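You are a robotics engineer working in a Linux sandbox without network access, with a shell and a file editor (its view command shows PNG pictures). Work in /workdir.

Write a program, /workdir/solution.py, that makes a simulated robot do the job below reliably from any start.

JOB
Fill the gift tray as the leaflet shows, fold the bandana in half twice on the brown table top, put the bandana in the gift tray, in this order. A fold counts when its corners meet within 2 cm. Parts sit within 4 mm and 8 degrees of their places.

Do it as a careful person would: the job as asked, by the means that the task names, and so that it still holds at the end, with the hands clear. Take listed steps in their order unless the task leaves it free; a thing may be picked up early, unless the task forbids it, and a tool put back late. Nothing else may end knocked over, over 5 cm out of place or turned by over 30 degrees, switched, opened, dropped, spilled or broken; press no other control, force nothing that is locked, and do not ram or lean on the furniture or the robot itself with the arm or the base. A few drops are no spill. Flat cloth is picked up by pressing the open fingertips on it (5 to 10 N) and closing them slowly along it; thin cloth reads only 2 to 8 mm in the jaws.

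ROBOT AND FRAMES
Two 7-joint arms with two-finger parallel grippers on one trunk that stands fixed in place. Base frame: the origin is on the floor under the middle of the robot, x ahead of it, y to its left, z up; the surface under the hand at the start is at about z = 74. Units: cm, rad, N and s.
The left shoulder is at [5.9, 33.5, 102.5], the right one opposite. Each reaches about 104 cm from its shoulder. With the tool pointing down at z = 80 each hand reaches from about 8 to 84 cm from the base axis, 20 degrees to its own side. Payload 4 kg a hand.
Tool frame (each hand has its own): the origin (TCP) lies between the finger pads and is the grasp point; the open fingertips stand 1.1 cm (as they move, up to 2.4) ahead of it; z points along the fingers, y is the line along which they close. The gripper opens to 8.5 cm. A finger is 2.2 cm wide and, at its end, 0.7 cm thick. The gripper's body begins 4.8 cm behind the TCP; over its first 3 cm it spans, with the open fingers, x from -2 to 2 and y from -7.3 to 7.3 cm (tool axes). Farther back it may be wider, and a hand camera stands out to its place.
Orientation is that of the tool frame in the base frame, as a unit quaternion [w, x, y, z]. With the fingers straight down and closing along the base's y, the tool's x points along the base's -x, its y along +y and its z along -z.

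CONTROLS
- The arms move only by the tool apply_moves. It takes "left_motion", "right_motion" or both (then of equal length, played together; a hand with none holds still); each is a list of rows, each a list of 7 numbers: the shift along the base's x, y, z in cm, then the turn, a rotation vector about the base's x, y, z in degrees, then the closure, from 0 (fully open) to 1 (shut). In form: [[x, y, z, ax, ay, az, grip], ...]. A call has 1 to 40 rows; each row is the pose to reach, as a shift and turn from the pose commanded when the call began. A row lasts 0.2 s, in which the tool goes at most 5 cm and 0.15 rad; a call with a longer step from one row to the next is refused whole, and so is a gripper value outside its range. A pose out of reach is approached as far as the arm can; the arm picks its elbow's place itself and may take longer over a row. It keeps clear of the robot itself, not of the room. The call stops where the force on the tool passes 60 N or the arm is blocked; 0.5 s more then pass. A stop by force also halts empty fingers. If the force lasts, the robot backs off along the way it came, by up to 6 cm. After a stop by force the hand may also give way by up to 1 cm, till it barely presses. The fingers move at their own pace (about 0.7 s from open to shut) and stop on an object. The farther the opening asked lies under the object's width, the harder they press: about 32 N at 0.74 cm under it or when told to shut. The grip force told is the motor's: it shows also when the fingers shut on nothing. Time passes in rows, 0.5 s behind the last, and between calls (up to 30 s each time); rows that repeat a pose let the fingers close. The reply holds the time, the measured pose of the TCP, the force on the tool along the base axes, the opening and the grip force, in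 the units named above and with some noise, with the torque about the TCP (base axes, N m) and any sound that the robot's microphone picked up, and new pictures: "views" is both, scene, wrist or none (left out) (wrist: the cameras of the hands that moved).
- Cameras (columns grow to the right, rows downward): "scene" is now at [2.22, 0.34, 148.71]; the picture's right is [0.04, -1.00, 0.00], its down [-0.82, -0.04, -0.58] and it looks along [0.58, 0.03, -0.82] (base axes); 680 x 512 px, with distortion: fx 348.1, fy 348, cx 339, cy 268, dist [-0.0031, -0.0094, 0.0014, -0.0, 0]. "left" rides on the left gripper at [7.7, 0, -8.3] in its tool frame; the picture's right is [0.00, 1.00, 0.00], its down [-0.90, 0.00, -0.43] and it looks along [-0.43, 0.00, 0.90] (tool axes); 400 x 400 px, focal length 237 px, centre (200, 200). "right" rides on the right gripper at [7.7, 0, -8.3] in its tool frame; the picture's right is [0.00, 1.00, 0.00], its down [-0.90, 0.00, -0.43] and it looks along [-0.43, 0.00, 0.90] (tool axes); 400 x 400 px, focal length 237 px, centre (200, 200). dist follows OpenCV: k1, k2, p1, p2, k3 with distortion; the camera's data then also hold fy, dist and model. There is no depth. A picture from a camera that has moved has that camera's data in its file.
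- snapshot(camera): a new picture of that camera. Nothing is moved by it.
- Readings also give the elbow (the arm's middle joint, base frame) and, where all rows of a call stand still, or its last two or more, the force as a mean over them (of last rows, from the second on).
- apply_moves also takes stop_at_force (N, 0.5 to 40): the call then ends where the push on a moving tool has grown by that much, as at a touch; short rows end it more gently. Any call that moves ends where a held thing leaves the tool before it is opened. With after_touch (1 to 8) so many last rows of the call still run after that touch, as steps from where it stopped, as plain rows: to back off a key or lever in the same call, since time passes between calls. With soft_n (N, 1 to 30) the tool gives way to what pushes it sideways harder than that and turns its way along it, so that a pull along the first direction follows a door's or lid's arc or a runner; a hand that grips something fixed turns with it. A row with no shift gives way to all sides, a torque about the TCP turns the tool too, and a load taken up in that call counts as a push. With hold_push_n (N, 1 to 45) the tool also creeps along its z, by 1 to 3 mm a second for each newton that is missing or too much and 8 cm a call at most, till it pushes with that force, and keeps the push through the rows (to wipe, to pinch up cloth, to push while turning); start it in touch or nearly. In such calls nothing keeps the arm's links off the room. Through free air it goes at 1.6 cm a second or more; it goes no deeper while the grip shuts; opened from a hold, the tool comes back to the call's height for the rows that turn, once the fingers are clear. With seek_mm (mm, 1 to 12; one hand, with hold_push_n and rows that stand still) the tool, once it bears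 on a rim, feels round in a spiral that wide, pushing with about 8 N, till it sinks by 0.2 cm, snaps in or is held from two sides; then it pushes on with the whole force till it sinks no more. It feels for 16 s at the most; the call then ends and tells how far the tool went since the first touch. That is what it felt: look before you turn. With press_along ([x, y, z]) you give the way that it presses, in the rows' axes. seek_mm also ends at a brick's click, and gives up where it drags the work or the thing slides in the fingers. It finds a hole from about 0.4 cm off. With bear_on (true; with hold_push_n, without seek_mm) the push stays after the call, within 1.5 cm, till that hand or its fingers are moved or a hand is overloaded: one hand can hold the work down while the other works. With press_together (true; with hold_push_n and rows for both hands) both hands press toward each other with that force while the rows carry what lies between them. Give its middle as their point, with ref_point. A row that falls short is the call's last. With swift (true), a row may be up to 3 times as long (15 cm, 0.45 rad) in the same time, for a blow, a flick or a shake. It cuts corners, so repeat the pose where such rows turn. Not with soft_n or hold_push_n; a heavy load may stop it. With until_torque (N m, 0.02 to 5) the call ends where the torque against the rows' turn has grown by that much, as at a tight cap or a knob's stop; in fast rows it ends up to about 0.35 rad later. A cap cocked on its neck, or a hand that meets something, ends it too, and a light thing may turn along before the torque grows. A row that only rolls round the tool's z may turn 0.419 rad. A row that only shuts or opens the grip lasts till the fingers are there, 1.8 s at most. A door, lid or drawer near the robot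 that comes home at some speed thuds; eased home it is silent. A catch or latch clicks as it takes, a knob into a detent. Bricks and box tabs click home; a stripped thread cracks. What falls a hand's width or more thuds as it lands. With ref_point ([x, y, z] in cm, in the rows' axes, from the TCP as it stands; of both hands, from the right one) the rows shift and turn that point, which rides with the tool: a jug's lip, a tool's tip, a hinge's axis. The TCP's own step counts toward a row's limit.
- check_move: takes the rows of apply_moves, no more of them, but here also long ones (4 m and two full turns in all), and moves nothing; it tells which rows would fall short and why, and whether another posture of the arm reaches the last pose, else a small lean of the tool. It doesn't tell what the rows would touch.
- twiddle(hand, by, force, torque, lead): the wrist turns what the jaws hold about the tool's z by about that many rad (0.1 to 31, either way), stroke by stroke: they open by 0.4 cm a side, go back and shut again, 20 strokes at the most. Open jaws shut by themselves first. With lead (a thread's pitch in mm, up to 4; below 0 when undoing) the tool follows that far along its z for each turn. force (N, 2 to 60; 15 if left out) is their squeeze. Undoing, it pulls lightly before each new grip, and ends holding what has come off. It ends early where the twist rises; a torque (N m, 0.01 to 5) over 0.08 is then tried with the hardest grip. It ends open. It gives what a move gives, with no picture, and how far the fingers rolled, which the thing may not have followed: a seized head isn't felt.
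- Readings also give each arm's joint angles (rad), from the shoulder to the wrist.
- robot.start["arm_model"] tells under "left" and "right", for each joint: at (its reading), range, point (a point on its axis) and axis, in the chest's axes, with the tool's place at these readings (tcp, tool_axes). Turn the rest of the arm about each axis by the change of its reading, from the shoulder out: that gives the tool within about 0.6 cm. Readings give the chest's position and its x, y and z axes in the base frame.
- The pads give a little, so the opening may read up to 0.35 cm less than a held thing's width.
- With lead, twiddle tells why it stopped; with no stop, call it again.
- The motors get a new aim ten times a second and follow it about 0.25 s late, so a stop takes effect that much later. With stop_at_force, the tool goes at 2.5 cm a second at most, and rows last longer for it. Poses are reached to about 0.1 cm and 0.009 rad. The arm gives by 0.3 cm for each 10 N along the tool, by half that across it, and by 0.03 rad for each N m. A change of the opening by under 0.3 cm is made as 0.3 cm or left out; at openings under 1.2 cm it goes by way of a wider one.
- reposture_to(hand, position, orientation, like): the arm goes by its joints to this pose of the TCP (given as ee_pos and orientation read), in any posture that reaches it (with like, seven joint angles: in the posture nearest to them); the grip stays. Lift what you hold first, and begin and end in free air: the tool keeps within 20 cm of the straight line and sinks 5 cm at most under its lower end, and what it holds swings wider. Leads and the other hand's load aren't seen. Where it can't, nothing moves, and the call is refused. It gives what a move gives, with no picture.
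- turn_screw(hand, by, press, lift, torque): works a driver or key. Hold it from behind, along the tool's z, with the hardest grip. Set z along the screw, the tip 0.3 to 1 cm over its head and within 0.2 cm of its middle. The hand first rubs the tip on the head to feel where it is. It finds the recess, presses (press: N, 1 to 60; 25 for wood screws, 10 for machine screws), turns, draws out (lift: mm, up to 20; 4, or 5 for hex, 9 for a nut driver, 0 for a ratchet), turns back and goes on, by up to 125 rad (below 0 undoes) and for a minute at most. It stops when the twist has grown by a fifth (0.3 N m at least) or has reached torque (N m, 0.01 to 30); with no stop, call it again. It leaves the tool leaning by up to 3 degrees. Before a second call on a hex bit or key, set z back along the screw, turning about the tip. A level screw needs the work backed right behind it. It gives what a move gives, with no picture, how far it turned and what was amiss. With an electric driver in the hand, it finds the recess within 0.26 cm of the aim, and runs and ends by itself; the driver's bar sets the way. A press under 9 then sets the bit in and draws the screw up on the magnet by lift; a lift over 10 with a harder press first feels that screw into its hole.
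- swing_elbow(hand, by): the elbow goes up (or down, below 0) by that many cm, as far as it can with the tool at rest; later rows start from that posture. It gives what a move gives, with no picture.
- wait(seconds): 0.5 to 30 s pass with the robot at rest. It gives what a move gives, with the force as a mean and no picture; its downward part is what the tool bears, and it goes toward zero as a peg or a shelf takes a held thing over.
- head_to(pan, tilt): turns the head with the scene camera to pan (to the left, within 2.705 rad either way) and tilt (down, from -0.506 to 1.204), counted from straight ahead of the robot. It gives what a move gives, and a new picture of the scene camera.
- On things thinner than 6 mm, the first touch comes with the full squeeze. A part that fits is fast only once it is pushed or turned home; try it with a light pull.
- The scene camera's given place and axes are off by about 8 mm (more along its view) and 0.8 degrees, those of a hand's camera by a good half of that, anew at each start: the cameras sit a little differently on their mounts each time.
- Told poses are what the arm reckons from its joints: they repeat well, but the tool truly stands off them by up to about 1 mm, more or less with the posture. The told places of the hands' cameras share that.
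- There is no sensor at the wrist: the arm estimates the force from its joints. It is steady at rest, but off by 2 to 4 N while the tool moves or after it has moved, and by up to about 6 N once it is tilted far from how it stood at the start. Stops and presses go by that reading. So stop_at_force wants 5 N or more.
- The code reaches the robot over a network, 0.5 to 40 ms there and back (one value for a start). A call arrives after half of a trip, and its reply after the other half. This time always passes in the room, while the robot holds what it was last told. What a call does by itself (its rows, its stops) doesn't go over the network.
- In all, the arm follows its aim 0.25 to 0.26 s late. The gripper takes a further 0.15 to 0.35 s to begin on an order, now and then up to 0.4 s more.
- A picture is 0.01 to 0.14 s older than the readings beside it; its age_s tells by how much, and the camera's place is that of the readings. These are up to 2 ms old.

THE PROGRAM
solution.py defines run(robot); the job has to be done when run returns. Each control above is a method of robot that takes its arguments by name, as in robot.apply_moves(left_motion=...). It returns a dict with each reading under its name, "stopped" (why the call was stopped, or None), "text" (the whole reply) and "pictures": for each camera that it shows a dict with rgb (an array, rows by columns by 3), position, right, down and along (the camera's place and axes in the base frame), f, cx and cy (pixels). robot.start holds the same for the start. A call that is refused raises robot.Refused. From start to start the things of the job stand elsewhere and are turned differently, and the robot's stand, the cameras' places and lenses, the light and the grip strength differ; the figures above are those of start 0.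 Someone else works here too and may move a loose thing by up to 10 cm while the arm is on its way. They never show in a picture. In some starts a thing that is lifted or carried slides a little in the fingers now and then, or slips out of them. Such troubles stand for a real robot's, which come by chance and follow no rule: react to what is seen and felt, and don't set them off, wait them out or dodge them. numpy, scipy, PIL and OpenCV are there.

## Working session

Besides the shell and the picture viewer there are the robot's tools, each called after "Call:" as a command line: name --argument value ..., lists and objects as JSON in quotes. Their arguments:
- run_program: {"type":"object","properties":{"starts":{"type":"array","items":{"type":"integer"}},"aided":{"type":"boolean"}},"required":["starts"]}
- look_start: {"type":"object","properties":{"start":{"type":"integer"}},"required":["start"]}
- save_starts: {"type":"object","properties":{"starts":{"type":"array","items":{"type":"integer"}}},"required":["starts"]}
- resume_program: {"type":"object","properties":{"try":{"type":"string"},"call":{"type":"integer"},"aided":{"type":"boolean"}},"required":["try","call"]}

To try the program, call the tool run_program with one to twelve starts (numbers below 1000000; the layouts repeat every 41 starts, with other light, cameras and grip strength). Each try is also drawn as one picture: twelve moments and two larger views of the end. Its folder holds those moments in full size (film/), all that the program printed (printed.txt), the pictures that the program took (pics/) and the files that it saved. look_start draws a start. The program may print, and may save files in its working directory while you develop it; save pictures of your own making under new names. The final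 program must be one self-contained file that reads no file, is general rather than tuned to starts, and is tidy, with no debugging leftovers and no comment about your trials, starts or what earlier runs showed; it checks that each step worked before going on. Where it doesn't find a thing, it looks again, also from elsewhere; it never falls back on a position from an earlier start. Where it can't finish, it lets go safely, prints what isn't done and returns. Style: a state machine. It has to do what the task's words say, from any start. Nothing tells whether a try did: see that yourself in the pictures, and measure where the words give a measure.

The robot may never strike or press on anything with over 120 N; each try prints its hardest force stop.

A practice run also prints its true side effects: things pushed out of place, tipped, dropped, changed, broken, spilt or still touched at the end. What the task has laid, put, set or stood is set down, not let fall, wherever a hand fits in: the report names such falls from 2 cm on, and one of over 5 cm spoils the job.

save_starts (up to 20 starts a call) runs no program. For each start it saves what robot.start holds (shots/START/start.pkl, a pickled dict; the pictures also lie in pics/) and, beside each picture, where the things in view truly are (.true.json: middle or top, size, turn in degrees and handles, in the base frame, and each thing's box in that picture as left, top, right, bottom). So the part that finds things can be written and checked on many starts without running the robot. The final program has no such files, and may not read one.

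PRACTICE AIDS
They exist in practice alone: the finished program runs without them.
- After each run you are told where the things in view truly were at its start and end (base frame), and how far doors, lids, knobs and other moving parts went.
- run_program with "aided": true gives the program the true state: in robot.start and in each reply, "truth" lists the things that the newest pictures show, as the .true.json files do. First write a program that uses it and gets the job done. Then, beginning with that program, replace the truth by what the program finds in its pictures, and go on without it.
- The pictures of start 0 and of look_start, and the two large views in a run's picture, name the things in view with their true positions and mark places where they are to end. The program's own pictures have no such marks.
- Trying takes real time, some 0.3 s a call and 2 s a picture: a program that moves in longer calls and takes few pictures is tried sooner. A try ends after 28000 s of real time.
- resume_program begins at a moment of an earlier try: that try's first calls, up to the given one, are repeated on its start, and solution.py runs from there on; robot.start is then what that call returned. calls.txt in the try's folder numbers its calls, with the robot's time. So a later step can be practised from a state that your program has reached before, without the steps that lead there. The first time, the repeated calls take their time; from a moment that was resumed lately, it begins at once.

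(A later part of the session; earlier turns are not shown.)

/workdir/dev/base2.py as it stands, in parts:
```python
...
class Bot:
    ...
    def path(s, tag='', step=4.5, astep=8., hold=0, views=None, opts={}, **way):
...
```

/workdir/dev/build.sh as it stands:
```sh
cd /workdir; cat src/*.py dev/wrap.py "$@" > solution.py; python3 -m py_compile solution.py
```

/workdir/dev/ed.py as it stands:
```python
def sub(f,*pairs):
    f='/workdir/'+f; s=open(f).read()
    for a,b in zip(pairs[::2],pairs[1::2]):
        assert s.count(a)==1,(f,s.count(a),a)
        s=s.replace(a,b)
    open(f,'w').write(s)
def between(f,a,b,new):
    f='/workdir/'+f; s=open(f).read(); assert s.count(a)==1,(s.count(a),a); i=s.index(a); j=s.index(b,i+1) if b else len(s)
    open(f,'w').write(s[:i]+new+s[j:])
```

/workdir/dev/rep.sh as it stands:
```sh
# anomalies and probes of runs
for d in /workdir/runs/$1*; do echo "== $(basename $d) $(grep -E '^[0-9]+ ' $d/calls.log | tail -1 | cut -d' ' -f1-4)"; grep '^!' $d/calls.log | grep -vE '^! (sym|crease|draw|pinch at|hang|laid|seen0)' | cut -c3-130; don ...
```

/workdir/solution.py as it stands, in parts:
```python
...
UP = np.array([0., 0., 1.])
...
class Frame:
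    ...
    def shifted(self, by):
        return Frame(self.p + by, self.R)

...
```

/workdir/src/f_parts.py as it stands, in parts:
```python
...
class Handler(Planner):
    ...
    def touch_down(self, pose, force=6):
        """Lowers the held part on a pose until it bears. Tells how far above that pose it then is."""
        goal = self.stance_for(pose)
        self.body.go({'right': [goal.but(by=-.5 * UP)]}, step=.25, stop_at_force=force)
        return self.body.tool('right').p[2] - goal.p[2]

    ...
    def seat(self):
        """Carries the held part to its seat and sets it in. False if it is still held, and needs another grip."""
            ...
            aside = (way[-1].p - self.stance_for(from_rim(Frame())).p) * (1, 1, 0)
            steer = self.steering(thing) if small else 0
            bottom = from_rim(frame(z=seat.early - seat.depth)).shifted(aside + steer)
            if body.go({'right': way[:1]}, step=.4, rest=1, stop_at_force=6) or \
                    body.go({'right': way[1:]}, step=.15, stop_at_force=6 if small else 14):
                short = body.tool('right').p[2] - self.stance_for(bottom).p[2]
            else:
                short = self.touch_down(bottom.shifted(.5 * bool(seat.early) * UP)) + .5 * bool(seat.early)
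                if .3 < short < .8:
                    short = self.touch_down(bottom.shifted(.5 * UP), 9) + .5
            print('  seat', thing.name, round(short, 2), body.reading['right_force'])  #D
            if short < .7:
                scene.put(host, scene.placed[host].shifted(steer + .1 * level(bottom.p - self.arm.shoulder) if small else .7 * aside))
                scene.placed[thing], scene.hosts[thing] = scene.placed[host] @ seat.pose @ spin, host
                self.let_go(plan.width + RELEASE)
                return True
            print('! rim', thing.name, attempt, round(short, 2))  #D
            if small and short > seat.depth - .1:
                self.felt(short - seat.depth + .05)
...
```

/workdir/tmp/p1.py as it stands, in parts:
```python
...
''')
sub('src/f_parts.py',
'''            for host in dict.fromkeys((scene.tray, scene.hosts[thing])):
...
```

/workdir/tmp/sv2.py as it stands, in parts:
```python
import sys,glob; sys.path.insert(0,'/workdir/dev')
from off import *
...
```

```bash
cd /workdir; awk '/STATE take_part divider 0/,/STATE take_part insert 0/' runs/111_start41/calls.log | cut -c1-210 | head -120; cat src/b_things.py
```

```text
STATE take_part divider 0
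  plan divider 1.5 [-2.2   0.    3.46] lean [ 0. -0.] [0. 0.] yaw 90 78
15 apply t44.7 r62  r[20] [61.04 -2.91 93.01] F[0.7, -0.7, -0.3] w4.52 g0.0 q[ 0.3  1.4 -0.7] 
16 apply t47.6 r65  r[12] [65.9  -3.6  84.41] F[-0.5, -0.5, -0.1] w2.84 g0.0 q[ 0.5  1.4 -1.8] 
17 snaps t0.0 r66 camera=right 
  confirm divider 91 1.0 [-0.02  0.01 -0.01]
  confirm yellow 63 0.94 [-0.02 -0.04  0.  ]
18 apply t48.5 r67  r[1] [65.88 -3.67 81.46] F[-0.2, -0.3, -1.6] w2.84 g0.0 q[ 0.5  1.3 -1.8] 
19 apply t51.0 r68 stop_at_force=7 r[10] [65.93 -3.66 77.47] F[0.1, -0.2, 1.5] w2.84 g0.0 q[ 0.5  1.2 -1.8] 
20 apply t52.1 r70  r[1] [65.93 -3.66 77.49] F[0.1, -0.3, 1.9] w1.2 g43.5 q[ 0.5  1.2 -1.8] 
  take [ 0.02 -0.03  0.02] width 1.2 43.5
21 apply t53.0 r72  r[2] [65.88 -3.66 78.99] F[-0.3, 0.5, -2.3] w1.2 g44.2 q[ 0.5  1.2 -1.8] 
STATE seat_part divider 0
22 apply t56.1 r76  r[12] [ 47.75 -31.94  90.42] F[0.9, 0.2, -0.8] w1.2 g43.4 q[ 0.6  1.  -1.5] 
23 snaps t0.0 r77 camera=right 
  held 28 1.0 [-0.    0.04  0.01] [ 0.12 -0.    0.39]
  host 46 1.0 [ 0.07  0.09 -0.05] [-0.01  0.03 -0.03]
24 apply t57.7 r80  r[5] [ 40.93 -30.52  84.42] F[0.9, 0.2, 0.3] w1.2 g43.7 q[ 0.6  0.7 -1.4] 
25 apply t62.4 r85 stop_at_force=18 r[22] [ 41.05 -30.41  80.49] F[-0.7, -1.1, 2.1] w1.2 g43.9 q[ 0.5  0.6 -1.3] stopped in row 21 (right hand): the force on the tool changed by as much as was asked; the
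  level 0.07 [-0.7, -1.1, 2.1]
26 apply t63.9 r88  r[5] [ 47.81 -32.    90.45] F[-0.9, 0.0, -0.6] w1.2 g44.0 q[ 0.6  0.9 -1.5] 
27 snaps t0.0 r89 camera=right 
  held 29 1.0 [-0.    0.02  0.  ] [ 0.07 -0.    0.04]
  host 48 1.0 [ 0.01  0.   -0.02] [-0.    0.01 -0.04]
28 apply t65.5 r91  r[5] [ 47.92 -31.85  83.04] F[-0.1, -0.1, 0.3] w1.2 g43.1 q[ 0.6  0.8 -1.4] 
29 apply t67.2 r93 stop_at_force=6 r[6] [ 47.91 -31.9   81.21] F[0.1, -0.4, 0.9] w1.2 g42.3 q[ 0.5  0.7 -1.3] 
30 apply t75.7 r104 stop_at_force=14 r[40] [ 47.76 -32.18  80.36] F[1.4, 0.5, 0.3] w1.2 g43.1 q[ 0.5  0.7 -1.3] 
31 apply t83.2 r114 stop_at_force=14 r[35] [ 47.88 -32.33  79.88] F[0.9, 0.2, -1.0] w1.2 g43.7 q[ 0.5  0.7 -1.3] 
32 apply t85.1 r117 stop_at_force=6 r[10] [ 47.86 -32.32  78.77] F[-0.8, -0.6, 0.7] w1.2 g43.9 q[ 0.5  0.6 -1.3] stopped in row 7 (right hand): the force on the tool changed by as much as was asked; the 
  seat divider 0.85 [-0.8, -0.6, 0.7]
! rim divider 0 0.85
33 apply t86.8 r119  r[6] [ 47.85 -31.9   84.55] F[0.6, -0.4, -2.8] w1.2 g43.3 q[ 0.6  0.8 -1.4] 
34 apply t88.3 r121  r[5] [ 40.92 -30.41  84.51] F[-0.6, -0.5, 0.7] w1.2 g43.9 q[ 0.6  0.7 -1.4] 
35 apply t92.9 r128 stop_at_force=18 r[22] [ 41.12 -30.49  80.74] F[-0.1, -1.3, 2.3] w1.2 g44.1 q[ 0.5  0.6 -1.3] stopped in row 20 (right hand): the force on the tool changed by as much as was asked; the
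  level 0.21 [-0.1, -1.3, 2.3]
36 apply t94.4 r130  r[5] [ 47.82 -31.8   90.7 ] F[-0.3, -0.3, -0.2] w1.2 g43.8 q[ 0.7  1.  -1.5] 
37 snaps t0.0 r131 camera=right 
  held 32 1.0 [-0.12  0.05 -0.  ] [ 0.13  0.   -0.13]
  host 52 1.0 [-0.28 -0.3  -0.01] [-0.    0.01  0.08]
38 apply t96.0 r134  r[5] [ 47.59 -32.33  83.33] F[0.6, -1.4, -0.6] w1.2 g44.3 q[ 0.6  0.8 -1.4] 
39 apply t97.7 r136 stop_at_force=6 r[6] [ 47.7  -32.32  81.41] F[1.6, -0.8, 0.6] w1.2 g43.4 q[ 0.5  0.7 -1.3] 
40 apply t106.2 r147 stop_at_force=14 r[40] [ 47.58 -32.74  80.63] F[1.1, 1.5, 1.7] w1.2 g43.3 q[ 0.5  0.7 -1.3] 
41 apply t114.0 r159 stop_at_force=14 r[36] [ 47.59 -32.72  80.09] F[0.1, -0.5, -0.5] w1.2 g44.0 q[ 0.5  0.7 -1.3] 
42 apply t115.8 r163 stop_at_force=6 r[10] [ 47.57 -32.75  79.17] F[-1.1, -0.6, -0.7] w1.2 g43.6 q[ 0.5  0.7 -1.3] stopped in row 7 (right hand): the force on the tool changed by as much as was asked; the 
  seat divider 0.99 [-1.1, -0.6, -0.7]
! rim divider 1 0.99
43 apply t117.6 r165  r[6] [ 47.57 -32.29  84.77] F[-0.7, 0.0, -1.3] w1.2 g43.4 q[ 0.6  0.8 -1.4] 
44 apply t119.1 r167  r[5] [ 40.77 -30.85  84.82] F[-0.7, -0.3, -0.1] w1.2 g43.9 q[ 0.6  0.7 -1.4] 
45 apply t123.7 r173 stop_at_force=18 r[22] [ 40.85 -30.92  81.06] F[0.5, 0.2, 1.5] w1.2 g43.2 q[ 0.5  0.6 -1.3] stopped in row 20 (right hand): the force on the tool changed by as much as was asked; the
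  level 0.28 [0.5, 0.2, 1.5]
46 apply t125.2 r176  r[5] [ 47.63 -32.35  91.01] F[-1.1, 0.1, -0.8] w1.2 g43.8 q[ 0.7  1.  -1.5] 
47 snaps t0.0 r177 camera=right 
  held 31 1.0 [ 0.12 -0.01 -0.  ] [-0.04  0.    0.02]
  host 54 1.0 [-0.26 -0.51 -0.01] [-0.    0.01 -0.45]
48 apply t126.7 r179  r[5] [ 47.26 -32.63  83.58] F[-0.1, -0.7, -0.2] w1.2 g44.0 q[ 0.6  0.8 -1.4] 
49 apply t128.4 r182 stop_at_force=6 r[6] [ 47.41 -32.64  81.73] F[-0.4, -1.5, -0.3] w1.2 g43.8 q[ 0.5  0.7 -1.3] 
50 apply t136.9 r191 stop_at_force=14 r[40] [ 47.24 -33.03  80.95] F[1.6, 0.2, 0.8] w1.2 g43.9 q[ 0.5  0.7 -1.2] 
51 apply t144.4 r204 stop_at_force=14 r[35] [ 47.31 -33.07  80.41] F[1.2, 0.1, -0.4] w1.2 g43.1 q[ 0.5  0.7 -1.3] 
52 apply t146.8 r209 stop_at_force=6 r[10] [ 47.35 -33.    78.7 ] F[-0.4, -0.8, 1.2] w1.2 g43.7 q[ 0.5  0.6 -1.3] stopped in row 9 (right hand): the force on the tool changed by as much as was asked; the 
  seat divider 0.21 [-0.4, -0.8, 1.2]
53 apply t147.9 r210  r[1] [ 47.35 -33.    78.7 ] F[-0.3, -0.9, 1.1] w2.28 g0.0 q[ 0.5  0.6 -1.3] 
54 apply t149.6 r212  r[6] [ 47.31 -33.01  85.68] F[0.2, -0.2, -1.5] w2.28 g0.2 q[ 0.6  0.8 -1.4] 
STATE check_part divider 0
55 apply t152.9 r216  r[14] [ 47.69 -30.71  91.33] F[-0.5, -0.8, -2.1] w2.28 g0.0 q[ 0.2  0.9 -0.1] 
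56 snaps t0.0 r217 camera=right 
  confirm tray 44 0.98 [-0.18 -0.11 -0.01]
  confirm divider 79 0.99 [ 0.09 -0.01  0.01]
  sits divider [ 0.   -0.09  0.01] 0.2
STATE next_part divider 0
STATE take_part insert 0


# ---------------------------------------------------------------- the things (cm)

TABLE = 74.
TRAY_SIZE, TRAY_HEIGHT, TRAY_WALL = (21.8, 28.4), 3., .4
SLOT_Y, INSERT_Y, BED_Y = 6.93, 10.86, -3.9       # the divider, the insert and the bandana in the tray
INSERT_TOP, POCKET_DEPTH, WELL_DEPTH = 3.8, 1.6, 1.6
POCKET_X = {'yellow': -8.2, 'green': -5.1, 'blue': -2., 'pink': 1.1}
WELL_X, PEG_X, PEG_TOP, RING_HEIGHT = 4.75, 8.39, 6.6, 1.5
CLOTH_SIDE, DOT_PITCH = 33., 2.82


class Thing:
    """A rigid thing: its shape and its looks.

    solids are its body, looks the coloured shapes by which it is found, edges the lines by which it is
    measured, spins the turns about its upright axis that leave it as it was, and rests the ways it may lie
    other than upright. A pale thing's edges are lighter inside than outside, which tells them from others near by."""

    def __init__(self, name, solids, edges, spins=(0,), looks=None, grain=.45, rests=(), pale=False):
        self.name, self.solids, self.edges, self.spins, self.pale = name, solids, np.vstack(edges), spins, pale
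        self.looks, self.grain, self.rests = looks or solids, grain, [Frame(), *rests]
        self.radius = norm(solids[0].mid[:2]) + norm(solids[0].half[:2])
        self.points = np.vstack([solid.skin(.7)[0] for solid in solids] + [self.edges[::2, :3]])

    def distance(self, points, pose):
        local = pose.inv(points)
        return np.min([solid.distance(local) for solid in self.solids], 0)


def lying(rotation_vector, height):
    return Frame(height * UP, turn(rotation_vector))


def make_things():
    """Each thing stands on the origin of its own frame."""
    (width, length), any_spin = TRAY_SIZE, range(0, 360, 15)
    walls = [Solid(side * (width - TRAY_WALL) / 2, 0, (TRAY_WALL, length), 0, TRAY_HEIGHT) for side in (-1, 1)]
    walls += [Solid(0, side * (length - TRAY_WALL) / 2, (width, TRAY_WALL), 0, TRAY_HEIGHT) for side in (-1, 1)]
    ribs = [(i * 10.25, SLOT_Y + j * .85) for i in (-1, 1) for j in (-1, 1)]
    things = [
        Thing('tray', walls + [Solid(0, 0, TRAY_SIZE, 0, TRAY_WALL)] + [Solid(x, y, (.5, .4), 0, TRAY_HEIGHT) for x, y in ribs],
              [box_edges((21.86, 28.4), 0, TRAY_HEIGHT)],
              looks=[Solid(0, 0, TRAY_SIZE, 0, TRAY_HEIGHT, 'pale')], grain=2., pale=True),
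        Thing('divider', [Solid(0, 0, (20.9, 1.2), 0, 3.6, 'gold')],
              [box_edges((20.9, 1.22), 0, 3.56)] + [line((x, -.61, z), (x, .61, z), .15) for x in (-10.45, 10.45) for z in (0, 3.56)], (0, 180), grain=.8,
              rests=[lying((90, 0, 0), .6), lying((0, 7.2, 0), 1.3), lying((0, 0, 0), TRAY_HEIGHT - TRAY_WALL)]),
        Thing('insert', [Solid(0, 0, (20, 5.6), 0, INSERT_TOP, 'red'), Solid(PEG_X, 0, 1.5, INSERT_TOP, PEG_TOP, 'red')],
              [box_edges((20, 5.56), 0, INSERT_TOP), circle(WELL_X, 0, INSERT_TOP, 3.3), circle(PEG_X, 0, PEG_TOP, 1.5)]
              + [rectangle(x, 0, INSERT_TOP, (2.48, 1.67)) for x in POCKET_X.values()]
              + [circle(x, -1.85, INSERT_TOP, 1.2) for x in POCKET_X.values()], grain=1.),
        Thing('pot', [Solid(0, 0, 3.2, 0, 3.3)], [circle(0, 0, 0, 3.15), circle(0, 0, 3.2, 3.22)], any_spin,
              looks=[Solid(0, 0, 3.2, 2.2, 3.2, 'pale')], rests=[lying((90, 0, 0), 1.6)]),
        Thing('leaflet', [Solid(0, 0, (42, .4), 0, 29.7)], [line((-21, 0, 0), (21, 0, 0))])]
    for colour in POCKET_X:
        body, cap = Solid(0, 0, (2.4, 1.6), 0, 3.5, {'yellow': 'gold', 'pink': 'red'}.get(colour, colour)), Solid(0, 0, 1.3, 3.5, 5, 'gold')
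        things.append(Thing(colour, [body, cap], [box_edges((2.37, 1.53), 0, 3.43), circle(0, 0, 4.93, 1.3)], (0, 180),
                            rests=[lying((90, 0, 0), .8), lying((0, 90, 0), 1.2)]))
    for name, looks in (('gold ring', Solid(0, 0, 2.6, .4, RING_HEIGHT, 'gold', 1.5)), ('silver ring', Solid(0, 0, 2.7, 1.4, 1.45, 'pale', 1.8))):
        things.append(Thing(name, [Solid(0, 0, 2.6, 0, RING_HEIGHT)], [circle(0, 0, 1.46, 2.61), circle(0, 0, 1.46, 1.93)],
                            any_spin, looks=[looks], grain=.3, rests=[lying((90, 0, 0), 1.3)]))
    return {thing.name: thing for thing in things}
```

```bash
cd /workdir; cat > tmp/e1.py <<'E'
import sys; sys.path.insert(0,'/workdir/dev')
from ed import *
sub('src/f_parts.py','''                if .3 < short < .8:
                    short = self.touch_down(bottom.shifted(.5 * UP), 9) + .5
''','''                for force in (9, 13)[:1 if small else 2]:
                    if .3 < short < max(.8, seat.depth - seat.early - .8):
                        short = self.touch_down(bottom.shifted(.5 * UP), force) + .5
''')
E
python3 tmp/e1.py; sh dev/build.sh; python3 -c "import ast;ast.parse(open('solution.py').read())"
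```

```text
(no output)
```

Call:
run_program --starts '[10,11,12,13,15,16]' --aided true

```text
start 10: the program ran to its end; ended at 675 s after 340 calls; force stops 0; side effects: none; picture: runs/112_start10/film.png
truly, at the start (base frame, cm): gift tray middle [60.2, -48.2, 75.5], turned 161.0 degrees; divider bar middle [86.7, -22.6, 75.8], turned -109.0 degrees; velvet insert middle [69.5, -19.4, 77.3], turned -87.0 degrees; yellow miniature middle [58.5, -19.6, 76.5], turned -17.0 degrees; green miniature middle [54.6, 0.8, 76.5], turned 80.0 degrees; blue miniature middle [50.6, -10.2, 76.5], turned -160.0 degrees; pink miniature middle [68.7, -5.0, 76.5], turned -153.0 degrees; hand cream pot middle [49.4, -4.7, 75.6], turned 12.0 degrees; gold scarf ring middle [62.9, -1.9, 74.7], turned -7.0 degrees; silver scarf ring middle [50.3, -18.7, 74.7], turned -49.0 degrees; bandana middle [67.7, 30.0, 74.2], its own corners [[55.8, 49.5, 74.2], [47.8, 18.8, 74.1], [79.1, 9.7, 74.3], [87.9, 41.6, 74.1]], 94% lying open; brown table top top [80.5, -3.0, 74.0], turned -90.0 degrees; gift tray top [61.4, -44.6, 74.4], turned 161.0 degrees
truly, at the end (base frame, cm): gift tray middle [60.4, -48.8, 75.5], turned 162.0 degrees; divider bar middle [58.3, -55.3, 76.2], turned -18.0 degrees; velvet insert middle [56.9, -59.0, 77.7], turned 162.0 degrees; yellow miniature middle [64.8, -61.5, 79.1], turned -17.0 degrees; green miniature middle [61.8, -60.5, 79.1], turned -17.0 degrees; blue miniature middle [58.8, -59.5, 79.1], turned 162.0 degrees; pink miniature middle [55.9, -58.7, 79.1], turned 163.0 degrees; hand cream pot middle [52.4, -57.6, 78.2], turned 8.0 degrees; gold scarf ring middle [49.0, -56.4, 78.9], turned -9.0 degrees;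 silver scarf ring middle [49.0, -56.4, 80.4], turned -48.0 degrees; bandana middle [61.9, -45.3, 74.9], its own corners [[71.5, -39.6, 74.7], [71.6, -39.7, 74.5], [71.9, -40.2, 74.5], [71.7, -39.6, 75.0]], 25% lying open; brown table top top [80.5, -3.0, 74.0], turned -90.0 degrees; gift tray top [61.5, -45.1, 74.4], turned 162.0 degrees
ok
! END insert 0.18 -0.08 -0.00 | cloth 0.8 at -0.3 0.1 top 77.3 real 1420

start 11: the program ran to its end; ended at 553 s after 305 calls; force stops 0; side effects: none; picture: runs/112_start11/film.png
truly, at the start (base frame, cm): gift tray middle [58.6, -44.2, 75.5], turned -61.0 degrees; divider bar middle [65.1, -10.0, 75.8], turned -86.0 degrees; velvet insert middle [55.6, -6.0, 77.3], turned 97.0 degrees; yellow miniature middle [68.7, -24.0, 76.5], turned 97.0 degrees; green miniature middle [79.3, -19.1, 76.5], turned -86.0 degrees; blue miniature middle [74.6, -3.5, 76.5], turned 65.0 degrees; pink miniature middle [57.8, -19.4, 76.5], turned -52.0 degrees; hand cream pot middle [39.9, -0.8, 75.6], turned 108.0 degrees; gold scarf ring middle [42.2, -21.3, 74.7], turned 133.0 degrees; silver scarf ring middle [45.4, -6.6, 74.7], turned 120.0 degrees; bandana middle [58.1, 29.1, 74.2], its own corners [[44.5, 47.5, 74.2], [39.3, 16.2, 74.1], [71.3, 9.9, 74.3], [77.2, 42.4, 74.1]], 94% lying open; brown table top top [70.5, -3.0, 74.0], turned -90.0 degrees; gift tray top [55.3, -46.1, 74.4], turned -61.0 degrees; leaflet middle [93.1, -19.0, 87.3], turned -89.0 degrees
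truly, at the end (base frame, cm): gift tray middle [59.2, -44.4, 75.5], turned -61.0 degrees; divider bar middle [65.2, -41.2, 76.2], turned -61.0 degrees; velvet insert middle [68.8, -39.0, 77.7], turned -61.0 degrees; yellow miniature middle [64.8, -31.9, 79.1], turned 119.0 degrees; green miniature middle [66.3, -34.6, 79.1], turned 119.0 degrees; blue miniature middle [67.8, -37.4, 79.1], turned -61.0 degrees; pink miniature middle [69.3, -40.1, 79.1], turned -61.0 degrees; hand cream pot middle [71.0, -43.2, 78.2], turned 97.0 degrees; gold scarf ring middle [72.8, -46.4, 78.9], turned 129.0 degrees; silver scarf ring middle [72.8, -46.3, 80.4], turned 119.0 degrees; bandana middle [55.8, -46.2, 74.8], its own corners [[59.1, -35.4, 74.7], [59.2, -35.5, 74.6], [59.6, -35.5, 74.5], [59.4, -35.5, 75.0]], 25% lying open; brown table top top [70.5, -3.0, 74.0], turned -90.0 degrees; gift tray top [55.9, -46.3, 74.4], turned -61.0 degrees
ok
! END divider 0.11 -0.13 -0.00 insert -0.07 0.15 -0.00 blue 0.12 -0.10 -0.00 | cloth 0.5 at -0.1 0.1 top 76.7 real 1036

start 12: the program ran to its end; ended at 463 s after 256 calls; force stops 0; side effects: none; picture: runs/112_start12/film.png
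truly, at the start (base frame, cm): gift tray middle [58.2, -38.4, 75.5], turned -55.0 degrees; divider bar middle [66.6, 7.9, 75.8], turned -4.0 degrees; velvet insert middle [63.2, -6.1, 77.3], turned -95.0 degrees; yellow miniature middle [52.4, 2.4, 76.5], turned 43.0 degrees; green miniature middle [42.5, -13.6, 76.5], turned 114.0 degrees; blue miniature middle [56.8, -5.6, 76.5], turned -76.0 degrees; pink miniature middle [47.9, -15.7, 76.5], turned 86.0 degrees; hand cream pot middle [36.9, -21.2, 75.6], turned -180.0 degrees; gold scarf ring middle [72.7, -0.2, 74.7], turned 18.0 degrees; silver scarf ring middle [51.0, -9.3, 74.7], turned 144.0 degrees; bandana middle [55.0, 29.0, 74.2], its own corners [[37.5, 43.7, 74.2], [39.8, 12.0, 74.1], [72.3, 13.4, 74.3], [70.4, 46.4, 74.1]], 94% lying open; brown table top top [70.5, 2.0, 74.0], turned -90.0 degrees; gift tray top [55.1, -40.6, 74.4], turned -55.0 degrees; leaflet middle [90.5, -24.3, 87.3], turned -82.0 degrees
truly, at the end (base frame, cm): gift tray middle [58.9, -38.5, 75.5], turned -70.0 degrees; divider bar middle [65.4, -36.3, 76.2], turned 110.0 degrees; velvet insert middle [69.2, -35.0, 77.7], turned -70.0 degrees; yellow miniature middle [66.3, -27.2, 79.1], turned -70.0 degrees; green miniature middle [67.4, -30.2, 79.1], turned 110.0 degrees; blue miniature middle [68.5, -33.1, 79.1], turned -70.0 degrees; pink miniature middle [69.5, -36.0, 79.1], turned -69.0 degrees; hand cream pot middle [70.7, -39.4, 78.2], turned 164.0 degrees; gold scarf ring middle [72.1, -42.9, 78.9], turned -53.0 degrees; silver scarf ring middle [72.0, -42.8, 80.4], turned 131.0 degrees; bandana middle [55.6, -39.8, 74.8], its own corners [[60.5, -29.6, 74.7], [60.9, -29.8, 74.6], [61.1, -29.9, 74.5], [60.7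, -29.6, 75.0]], 26% lying open; brown table top top [70.5, 2.0, 74.0], turned -90.0 degrees; gift tray top [55.3, -39.8, 74.4], turned -70.0 degrees
ok
! END divider 0.16 -0.07 -0.00 insert 0.23 0.02 -0.00 | cloth 0.7 at 0.1 0.4 top 76.5 real 958

start 13: the program ran to its end; ended at 490 s after 275 calls; force stops 0; side effects: none; picture: runs/112_start13/film.png
truly, at the start (base frame, cm): gift tray middle [52.8, -39.3, 75.5], turned 172.0 degrees; divider bar middle [66.8, -4.4, 75.8], turned 88.0 degrees; velvet insert middle [56.2, -6.6, 77.3], turned -103.0 degrees; yellow miniature middle [74.1, -0.2, 76.5], turned -115.0 degrees; green miniature middle [44.3, -15.6, 76.5], turned 98.0 degrees; blue miniature middle [48.0, -4.0, 76.5], turned 85.0 degrees; pink miniature middle [44.5, -3.1, 76.5], turned 104.0 degrees; hand cream pot middle [40.3, -9.4, 75.6], turned 91.0 degrees; gold scarf ring middle [45.8, 7.8, 74.7], turned -34.0 degrees; silver scarf ring middle [69.3, 10.1, 74.7], turned -92.0 degrees; bandana middle [58.0, 31.6, 74.2], its own corners [[39.5, 45.1, 74.2], [43.9, 13.6, 74.1], [76.3, 17.2, 74.3], [72.2, 50.0, 74.1]], 94% lying open; brown table top top [70.5, 2.0, 74.0], turned -90.0 degrees; gift tray top [53.3, -35.6, 74.4], turned 172.0 degrees; leaflet middle [85.4, -32.7, 87.3], turned -101.0 degrees
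truly, at the end (base frame, cm): gift tray middle [53.1, -39.8, 75.5], turned 172.0 degrees; divider bar middle [52.1, -46.5, 76.2], turned 173.0 degrees; velvet insert middle [51.5, -50.6, 77.7], turned 172.0 degrees; yellow miniature middle [59.6, -51.7, 79.1], turned 172.0 degrees; green miniature middle [56.5, -51.3, 79.1], turned -8.0 degrees; blue miniature middle [53.4, -50.9, 79.1], turned -8.0 degrees; pink miniature middle [50.3, -50.5, 79.1], turned -7.0 degrees; hand cream pot middle [46.8, -50.0, 78.2], turned 85.0 degrees; gold scarf ring middle [43.1, -49.5, 78.9], turned -31.0 degrees; silver scarf ring middle [43.2, -49.5, 80.4], turned -92.0 degrees; bandana middle [53.7, -35.8, 74.8], its own corners [[62.6, -29.0, 74.8], [62.7, -29.1, 74.7], [62.9, -29.1, 74.5], [62.8, -29.0, 75.0]], 25% lying open; brown table top top [70.5, 2.0, 74.0], turned -90.0 degrees; gift tray top [53.6, -36.0, 74.4], turned 172.0 degrees
ok
! END divider 0.06 -0.16 -0.00 insert 0.08 0.06 -0.00 | cloth 0.5 at -0.0 -0.1 top 76.6 real 929

start 15: the program ran to its end; ended at 483 s after 266 calls; force stops 0; side effects: none; picture: runs/112_start15/film.png
truly, at the start (base frame, cm): gift tray middle [61.9, -49.1, 75.5], turned -25.0 degrees; divider bar middle [78.7, -11.7, 75.8], turned 97.0 degrees; velvet insert middle [63.2, -4.0, 77.3], turned -8.0 degrees; yellow miniature middle [38.7, -10.9, 76.5], turned -12.0 degrees; green miniature middle [63.2, -23.6, 76.5], turned -63.0 degrees; blue miniature middle [43.1, -0.3, 76.5], turned 13.0 degrees; pink miniature middle [57.7, -20.2, 76.5], turned 20.0 degrees; hand cream pot middle [46.1, -21.4, 75.6], turned -129.0 degrees; gold scarf ring middle [63.0, -12.7, 74.7], turned -47.0 degrees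; silver scarf ring middle [52.6, -16.6, 74.7], turned -21.0 degrees; bandana middle [54.1, 26.2, 74.2], its own corners [[36.8, 41.2, 74.2], [38.6, 9.5, 74.1], [71.1, 10.3, 74.3], [69.9, 43.3, 74.1]], 93% lying open; brown table top top [70.5, -8.0, 74.0], turned -90.0 degrees; gift tray top [60.3, -52.5, 74.4], turned -25.0 degrees
truly, at the end (base frame, cm): gift tray middle [62.6, -49.3, 75.5], turned -26.0 degrees; divider bar middle [65.6, -43.2, 76.2], turned 154.0 degrees; velvet insert middle [67.5, -39.5, 77.7], turned -26.0 degrees; yellow miniature middle [60.1, -35.9, 79.1], turned -27.0 degrees; green miniature middle [62.9, -37.3, 79.1], turned -26.0 degrees; blue miniature middle [65.6, -38.6, 79.1], turned -26.0 degrees; pink miniature middle [68.4, -39.9, 79.1], turned -27.0 degrees; hand cream pot middle [71.7, -41.5, 78.2], turned -123.0 degrees; gold scarf ring middle [74.9, -43.1, 78.9], turned -60.0 degrees; silver scarf ring middle [75.0, -43.2, 80.4], turned -29.0 degrees; bandana middle [61.0, -52.8, 74.9], its own corners [[57.5, -42.0, 74.7], [57.7, -42.0, 74.6], [58.1, -41.8, 74.5], [57.7, -41.9, 75.0]], 25% lying open; brown table top top [70.5, -8.0, 74.0], turned -90.0 degrees; gift tray top [60.9, -52.7, 74.4], turned -26.0 degrees
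ok
! END insert 0.11 0.10 -0.00 gold ring -0.16 0.01 0.00 | cloth 0.7 at 0.1 0.1 top 77.0 real 1010

start 16: the program ran to its end; ended at 232 s after 110 calls; force stops 0; side effects: none; picture: runs/112_start16/film.png
truly, at the start (base frame, cm): gift tray middle [68.5, -52.2, 75.5], turned 162.0 degrees; divider bar middle [79.5, -14.0, 75.8], turned 94.0 degrees; velvet insert middle [66.1, -21.8, 77.3], turned -92.0 degrees; yellow miniature middle [70.1, -3.1, 76.5], turned 1.0 degrees; green miniature middle [49.0, -12.9, 76.5], turned -26.0 degrees; blue miniature middle [57.0, -7.7, 76.5], turned 171.0 degrees; pink miniature middle [71.5, -6.9, 76.5], turned 145.0 degrees; hand cream pot middle [57.4, -30.4, 75.6], turned 122.0 degrees; gold scarf ring middle [54.9, -13.9, 74.7], turned -158.0 degrees; silver scarf ring middle [55.7, -22.6, 74.7], turned -134.0 degrees; bandana middle [63.6, 16.2, 74.2], its own corners [[47.9, 32.8, 74.2], [46.5, 1.1, 74.1], [79.0, -1.3, 74.3], [80.9, 31.8, 74.1]], 94% lying open; brown table top top [80.5, -13.0, 74.0], turned -90.0 degrees; gift tray top [69.7, -48.6, 74.4], turned 162.0 degrees
truly, at the end (base frame, cm): gift tray middle [61.7, -51.5, 75.5], turned 162.0 degrees; divider bar middle [59.6, -58.0, 76.2], turned 162.0 degrees; velvet insert middle [58.2, -61.8, 77.7], turned 162.0 degrees; yellow miniature middle [60.6, -6.9, 74.8], turned -118.0 degrees; green miniature middle [49.0, -12.9, 76.5], turned -26.0 degrees; blue miniature middle [57.0, -7.7, 76.5], turned 171.0 degrees; pink miniature middle [73.6, -5.4, 74.8], turned 138.0 degrees; hand cream pot middle [57.4, -30.4, 75.6], turned 122.0 degrees; gold scarf ring middle [54.9, -13.9, 74.7], turned -158.0 degrees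; silver scarf ring middle [55.7, -22.6, 74.7], turned -134.0 degrees; bandana middle [63.6, 16.2, 74.2], its own corners [[47.9, 32.8, 74.2], [46.5, 1.1, 74.1], [79.0, -1.3, 74.3], [80.9, 31.8, 74.1]], 94% lying open; brown table top top [80.5, -13.0, 74.0], turned -90.0 degrees; gift tray top [62.9, -47.9, 74.4], turned 162.0 degrees
ok
! GAVE UP seating the yellow
! END insert 0.15 0.02 -0.00 yellow 22.88 -52.95 -4.30 green 28.96 -43.66 -2.60 blue 19.86 -51.08 -2.60 pink 1.68 -58.40 -4.30 pot 5.71 -29.62 -2.60 gold ring 9.55 -44.54 -4.20 silver ring 6.10 -36.51 -5.70 | cloth 46.2 at 19.1 -61.1 top 76.0 real 332
```

```bash
cd /workdir; sh dev/rep.sh 112; awk '/STATE take_part yellow 0/,0' runs/112_start16/calls.log | cut -c1-230 | grep -v '^  File\|^    \|Traceback' | head -110
```

```text
== 112_start10 340 repos t674.8 r1421
rim blue 0 1.25
rim blue 1 1.25
seen1 pairs 0.5(0.4 -0.2 0.2) 0.5(0.5 -0.1 0.1) top 75.1
undo [0.42, 0.3]
seen1 pairs 0.4(0.3 -0.1 0.2) 0.5(0.3 -0.3 0.2) top 75.9
undo [0.34, 0.34]
seen1 pairs 0.4(0.3 0.0 0.2) 0.7(0.5 -0.4 0.2) top 75.4
undo [0.34, 0.3]
seen1 pairs 0.4(0.3 0.0 0.2) 0.8(0.5 -0.6 0.2) top 75.2
undo [0.42, 0.3]
seen1 pairs 0.4(0.3 0.1 0.2) 0.7(0.5 -0.5 0.2) top 75.2
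seen2 1.1 al 0.4 0.2 -0.7 0.1 sd 0.1 0.2 -0.2 -0.1 top 75.9
seen2 0.7 al 0.2 0.1 -0.3 -0.0 sd 0.3 0.0 -0.3 -0.0 top 78.2
seen2 0.8 al 0.1 0.0 -0.3 0.2 sd 0.2 0.1 -0.3 0.0 top 77.3 0.0
END insert 0.18 -0.08 -0.00 | cloth 0.8 at -0.3 0.1 top 77.3 real 1420
== 112_start11 304 repos t552.6 r1036
set down green [ 52. -11.  74.] 0.52
seat_part green the right hand was stopped: stopped in row 9 (right hand): the held thing left the tool; t
seat_part blue the right hand was stopped: stopped in row 6 (right hand): the held thing left the tool; t
recover blue it found no way there; nothing moved
take_part gold ring the right hand was stopped: stopped in row 2 (right hand): the held thing left the tool; t
seen1 pairs 0.4(0.4 0.0 0.2) 0.5(0.4 -0.2 0.2) top 75.1
seen2 0.9 al 0.3 0.0 -0.5 0.2 sd 0.1 0.2 -0.2 -0.2 top 76.1
seen2 0.5 al 0.2 0.0 -0.2 -0.1 sd 0.2 0.1 -0.2 -0.1 top 77.8
seen2 0.5 al 0.2 0.0 -0.2 -0.1 sd 0.2 0.1 -0.2 -0.1 top 76.7 0.0
END divider 0.11 -0.13 -0.00 insert -0.07 0.15 -0.00 blue 0.12 -0.10 -0.00 | cloth 0.5 at -0.1 0.1 top 76.7 real 1036
== 112_start12 256 repos t463.2 r958
seen1 pairs 0.5(0.5 0.0 0.1) 0.6(0.4 -0.3 0.3) top 75.3
seen2 1.2 al 0.4 0.0 -0.7 0.3 sd 0.2 0.2 -0.3 -0.2 top 76.2
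slid [ 58.76 -38.55] -56 [ 58.76 -38.55] -71 [0. 0.]
seen2 0.7 al 0.2 -0.1 -0.2 0.1 sd 0.2 -0.1 -0.2 0.1 top 77.2
seen2 0.7 al 0.2 -0.1 -0.3 0.2 sd 0.2 -0.1 -0.2 0.1 top 76.5 0.0
END divider 0.16 -0.07 -0.00 insert 0.23 0.02 -0.00 | cloth 0.7 at 0.1 0.4 top 76.5 real 958
== 112_start13 275 repos t490.1 r929
set down blue [ 55. -17.  74.] 0.04
seen1 pairs 0.5(0.3 -0.3 0.3) 0.6(0.6 -0.1 0.1) top 75.3
seen2 0.8 al 0.3 -0.1 -0.4 0.2 sd 0.2 0.1 -0.2 -0.2 top 76.0
seen2 0.5 al 0.1 -0.1 -0.1 0.0 sd 0.1 -0.0 -0.1 0.0 top 77.2
seen2 0.5 al 0.0 -0.1 -0.0 0.1 sd 0.2 0.0 -0.2 -0.0 top 76.6 0.0
END divider 0.06 -0.16 -0.00 insert 0.08 0.06 -0.00 | cloth 0.5 at -0.0 -0.1 top 76.6 real 929
== 112_start15 266 repos t483.0 r1011
seen1 pairs 0.5(0.3 -0.2 0.3) 0.6(0.6 0.0 0.1) top 75.3
seen2 1.0 al 0.3 0.0 -0.6 0.2 sd 0.2 0.2 -0.3 -0.1 top 76.1
slid [ 62.41 -49.05] -25 [ 62.41 -49.05] -55 [-0.05 -0.36]
seen2 0.7 al 0.2 0.1 -0.3 0.0 sd 0.2 0.1 -0.3 -0.0 top 77.8
seen2 0.6 al 0.2 0.1 -0.3 0.0 sd 0.2 0.1 -0.3 0.0 top 77.0 0.0
slid [ 62.07 -48.9 ] -54 [ 62.41 -49.05] -25 [0.03 0.11]
END insert 0.11 0.10 -0.00 gold ring -0.16 0.01 0.00 | cloth 0.7 at 0.1 0.1 top 77.0 real 1010
== 112_start16 110 repos t232.0 r332
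slid [ 68.41 -52.21] 162 [ 61.52 -50.99] 162 [-0.23  0.12]
seat_part yellow the right hand was stopped: stopped in row 5 (right hand): the held thing left the tool; t
take_part yellow there is no way to grip the yellow
take_part yellow there is no way to grip the yellow
take_part yellow there is no way to grip the yellow
take_part yellow there is no way to grip the yellow
take_part yellow there is no way to grip the yellow
take_part yellow there is no way to grip the yellow
GAVE UP seating the yellow
END insert 0.15 0.02 -0.00 yellow 22.88 -52.95 -4.30 green 28.96 -43.66 -2.60 blue 19.86 -51.08 -2.60 pink 1.68 -58.40 -4.30 pot
STATE take_part yellow 0
  plan yellow 3.3 [0.27 0.   4.68] lean [10.    0.02] [ 9.55 -3.09] yaw 180 162
62 apply t145.8 r230  r[17] [68.58 -3.05 85.55] F[0.4, 0.1, 0.9] w3.15 g0.1 q[ 0.3  1.1 -0.4] 
63 snaps t0.0 r231 camera=right 
  confirm yellow 54 0.96 [-0.01 -0.05  0.  ]
  confirm pink 54 0.98 [ 0.08 -0.02 -0.  ]
64 apply t146.8 r232  r[1] [69.04 -3.13 82.63] F[0.3, -0.9, 0.2] w3.15 g0.1 q[ 0.3  1.  -0.4] 
65 apply t149.4 r235 stop_at_force=7 r[10] [69.72 -3.15 78.68] F[-0.4, 0.7, 0.8] w3.15 g0.0 q[ 0.3  1.  -0.4] 
66 apply t154.9 r241  r[1] [69.72 -3.15 78.69] F[-0.4, 0.7, 1.0] w1.6 g5.8 q[ 0.3  1.  -0.4] 
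  take [-0.02 -0.03 -0.  ] width 1.6 5.8
67 apply t155.8 r242  r[2] [69.72 -3.14 80.19] F[1.0, 0.3, -1.3] w1.6 g6.3 q[ 0.3  1.  -0.4] 
STATE seat_part yellow 0
68 apply t157.6 r245  r[18] [ 68.95 -14.2   88.96] F[0.0, -0.4, 0.0] w1.32 g0.2 q[ 0.3  1.  -0.2] stopped in row 5 (right hand): the held thing left the tool; the commanded pose is now the
seat_part: the right hand was stopped: stopped in row 5 (right hand): the held thing left the tool; the commanded pose is now the measured one
! seat_part yellow the right hand was stopped: stopped in row 5 (right hand): the held thing left the tool; t
<run_path>.Trouble: the right hand was stopped: stopped in row 5 (right hand): the held thing left the tool; the commanded pose is now the measured one
STATE recover yellow 0
69 apply t158.9 r246  r[1] [ 68.96 -14.22  88.97] F[0.4, -0.6, 0.3] w4.28 g0.1 q[ 0.3  1.  -0.2] 
70 apply t160.7 r248  r[6] [ 68.96 -14.23  96.03] F[0.6, 0.9, -0.3] w4.28 g0.0 q[ 0.3  1.2 -0.3] 
71 repos t161.5 r248 hand=left[-0.42  0.33  0.85  1.72 -0.26  1.21  0.29] 
72 repos t164.3 r251 hand=righ[-0.4   0.34  0.89  1.72 -0.28  1.22  0.31] 
73 apply t167.0 r254  r[10] [ 61.68 -51.53  97.92] F[-0.1, 0.0, 1.6] w4.28 g0.1 q[ 0.7  1.5 -0.4] 
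74 snaps t0.0 r255 camera=right 
  confirm tray 63 0.98 [-0.01  0.05 -0.  ]
STATE find_parts yellow 0
75 apply t169.8 r258  r[10] [ 68.92 -14.24  91.01] F[0.6, -0.6, -0.4] w4.28 g0.1 q[ 0.7  1.5 -1.1] 
76 snaps t0.0 r258 camera=right 
  found yellow 853 0.94 56 0.89 [62.72 -8.06 74.8 ] -117.5
STATE fetch_tray yellow 0
STATE next_part yellow 0
STATE take_part yellow 1
take_part: there is no way to grip the yellow
! take_part yellow there is no way to grip the yellow
<run_path>.Trouble: there is no way to grip the yellow
STATE recover yellow 1
77 apply t173.6 r264  l[1] [26.01 68.   99.96] F[-0.3, -0.7, -0.3] w2.4 g0.1 q[0.8 1.2 0.3] r[1] [ 68.92 -14.23  91.  ] F[0.6, -0.5, -0.5] w2.35 g0.0 q[ 0.7  1.5 -1.1] 
78 repos t174.3 r264 hand=left[-0.42  0.33  0.85  1.72 -0.26  1.21  0.29] 
79 apply t175.1 r265  r[1] [ 68.89 -14.26  93.97] F[1.7, -0.7, 0.1] w2.35 g0.0 q[ 0.7  1.6 -1.1] 
80 repos t179.9 r269 hand=righ[-0.41  0.33  0.86  1.71 -0.26  1.22  0.29] 
81 apply t182.4 r272  r[10] [ 61.63 -51.45  97.92] F[0.7, -1.2, 0.8] w2.35 g0.0 q[ 0.7  1.5 -0.4] 
82 snaps t0.0 r272 camera=right 
  confirm tray 69 1.0 [-0.01 -0.02 -0.  ]
STATE find_parts yellow 1
STATE fetch_tray yellow 1
STATE next_part yellow 1
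STATE take_part yellow 2
take_part: there is no way to grip the yellow
! take_part yellow there is no way to grip the yellow
<run_path>.Trouble: there is no way to grip the yellow
STATE recover yellow 2
83 apply t184.4 r275  l[1] [26.02 68.   99.96] F[-0.7, 0.1, 0.8] w2.4 g0.1 q[0.8 1.2 0.3] r[1] [ 61.62 -51.46  97.91] F[0.8, -1.2, 0.8] w2.35 g0.0 q[ 0.7  1.5 -0.4] 
84 repos t185.1 r276 hand=left[-0.42  0.33  0.85  1.72 -0.26  1.21  0.29] 
85 repos t188.0 r279 hand=righ[-0.42  0.34  0.86  1.71 -0.27  1.22  0.3 ] 
86 apply t191.3 r282  r[10] [ 61.57 -51.55  97.95] F[0.2, -0.2, 0.5] w2.35 g0.0 q[ 0.7  1.5 -0.4] 
87 snaps t0.0 r283 camera=right 
  confirm tray 66 1.0 [ 0.02 -0.02 -0.  ]
STATE find_parts yellow 2
STATE fetch_tray yellow 2
STATE next_part yellow 2
STATE take_part yellow 3
take_part: there is no way to grip the yellow
! take_part yellow there is no way to grip the yellow
<run_path>.Trouble: there is no way to grip the yellow
STATE recover yellow 3
88 apply t193.8 r287  l[1] [26.01 68.   99.96] F[-0.5, 0.7, 0.5] w2.4 g0.2 q[0.8 1.2 0.3] r[1] [ 61.61 -51.44  97.91] F[0.5, -0.5, 0.3] w2.35 g0.0 q[ 0.7  1.5 -0.4] 
89 repos t194.5 r288 hand=left[-0.42  0.33  0.85  1.72 -0.26  1.21  0.29] 
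90 repos t197.4 r291 hand=righ[-0.4   0.35  0.89  1.71 -0.28  1.23  0.32] 
91 apply t200.1 r295  r[10] [ 61.61 -51.43  97.95] F[0.6, -0.1, -0.7] w2.35 g0.0 q[ 0.7  1.5 -0.4] 
92 snaps t0.0 r295 camera=right 
  confirm tray 63 1.0 [-0.01  0.01  0.  ]
STATE find_parts yellow 3
STATE fetch_tray yellow 3
STATE next_part yellow 3
STATE take_part yellow 4
take_part: there is no way to grip the yellow
! take_part yellow there is no way to grip the yellow
<run_path>.Trouble: there is no way to grip the yellow
STATE recover yellow 4
93 apply t202.4 r299  l[1] [26.01 68.   99.96] F[-1.4, 0.8, 0.7] w2.4 g0.1 q[0.8 1.2 0.3] r[1] [ 61.59 -51.46  97.96] F[0.7, 0.0, -0.7] w2.35 g0.1 q[ 0.7  1.5 -0.4] 
94 repos t203.1 r301 hand=left[-0.42  0.33  0.85  1.72 -0.26  1.21  0.29] 
95 repos t206.0 r304 hand=righ[-0.4   0.33  0.89  1.72 -0.28  1.21  0.31] 
96 apply t208.6 r306  r[10] [ 61.69 -51.51  97.9 ] F[0.1, 0.2, 0.5] w2.35 g0.0 q[ 0.7  1.5 -0.4] 
97 snaps t0.0 r307 camera=right 
  confirm tray 63 1.0 [-0.01  0.01 -0.  ]
STATE find_parts yellow 4
STATE fetch_tray yellow 4
STATE next_part yellow 4
STATE take_part yellow 5
take_part: there is no way to grip the yellow
! take_part yellow there is no way to grip the yellow
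<run_path>.Trouble: there is no way to grip the yellow
STATE recover yellow 5
98 apply t210.9 r310  l[1] [26.02 67.99 99.96] F[-0.5, -0.1, -1.0] w2.4 g0.0 q[0.8 1.2 0.3] r[1] [ 61.69 -51.51  97.89] F[0.2, 0.1, 0.6] w2.35 g0.1 q[ 0.7  1.5 -0.4] 
99 repos t211.7 r311 hand=left[-0.42  0.33  0.85  1.72 -0.26  1.21  0.29] 
100 repos t214.6 r314 hand=rig[-0.39  0.34  0.89  1.72 -0.27  1.21  0.3 ] 
101 apply t217.1 r317  r[10] [ 61.63 -51.44  97.88] F[0.6, -0.7, 0.6] w2.35 g0.0 q[ 0.7  1.5 -0.4] 
102 snaps t0.0 r317 camera=right 
  confirm tray 70 1.0 [ 0.01 -0.04 -0.  ]
STATE find_parts yellow 5
STATE fetch_tray yellow 5
STATE next_part yellow 5
STATE take_part yellow 6
take_part: there is no way to grip the yellow
! take_part yellow there is no way to grip the yellow
<run_path>.Trouble: there is no way to grip the yellow
STATE recover yellow 6
103 apply t219.6 r321  l[1] [26.02 68.   99.96] F[0.1, 1.0, -0.2] w2.4 g0.0 q[0.8 1.2 0.3] r[1] [ 61.63 -51.43  97.88] F[0.8, -0.9, 0.7] w2.35 g0.1 q[ 0.7  1.5 -0.4] 
104 repos t220.3 r321 hand=lef[-0.42  0.33  0.85  1.72 -0.26  1.21  0.29] 
105 repos t223.2 r324 hand=rig[-0.38  0.35  0.92  1.72 -0.29  1.22  0.33] 
106 apply t226.5 r326  r[10] [ 61.55 -51.6   97.94] F[-0.2, -0.1, 1.0] w2.35 g0.1 q[ 0.7  1.5 -0.4] 
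```

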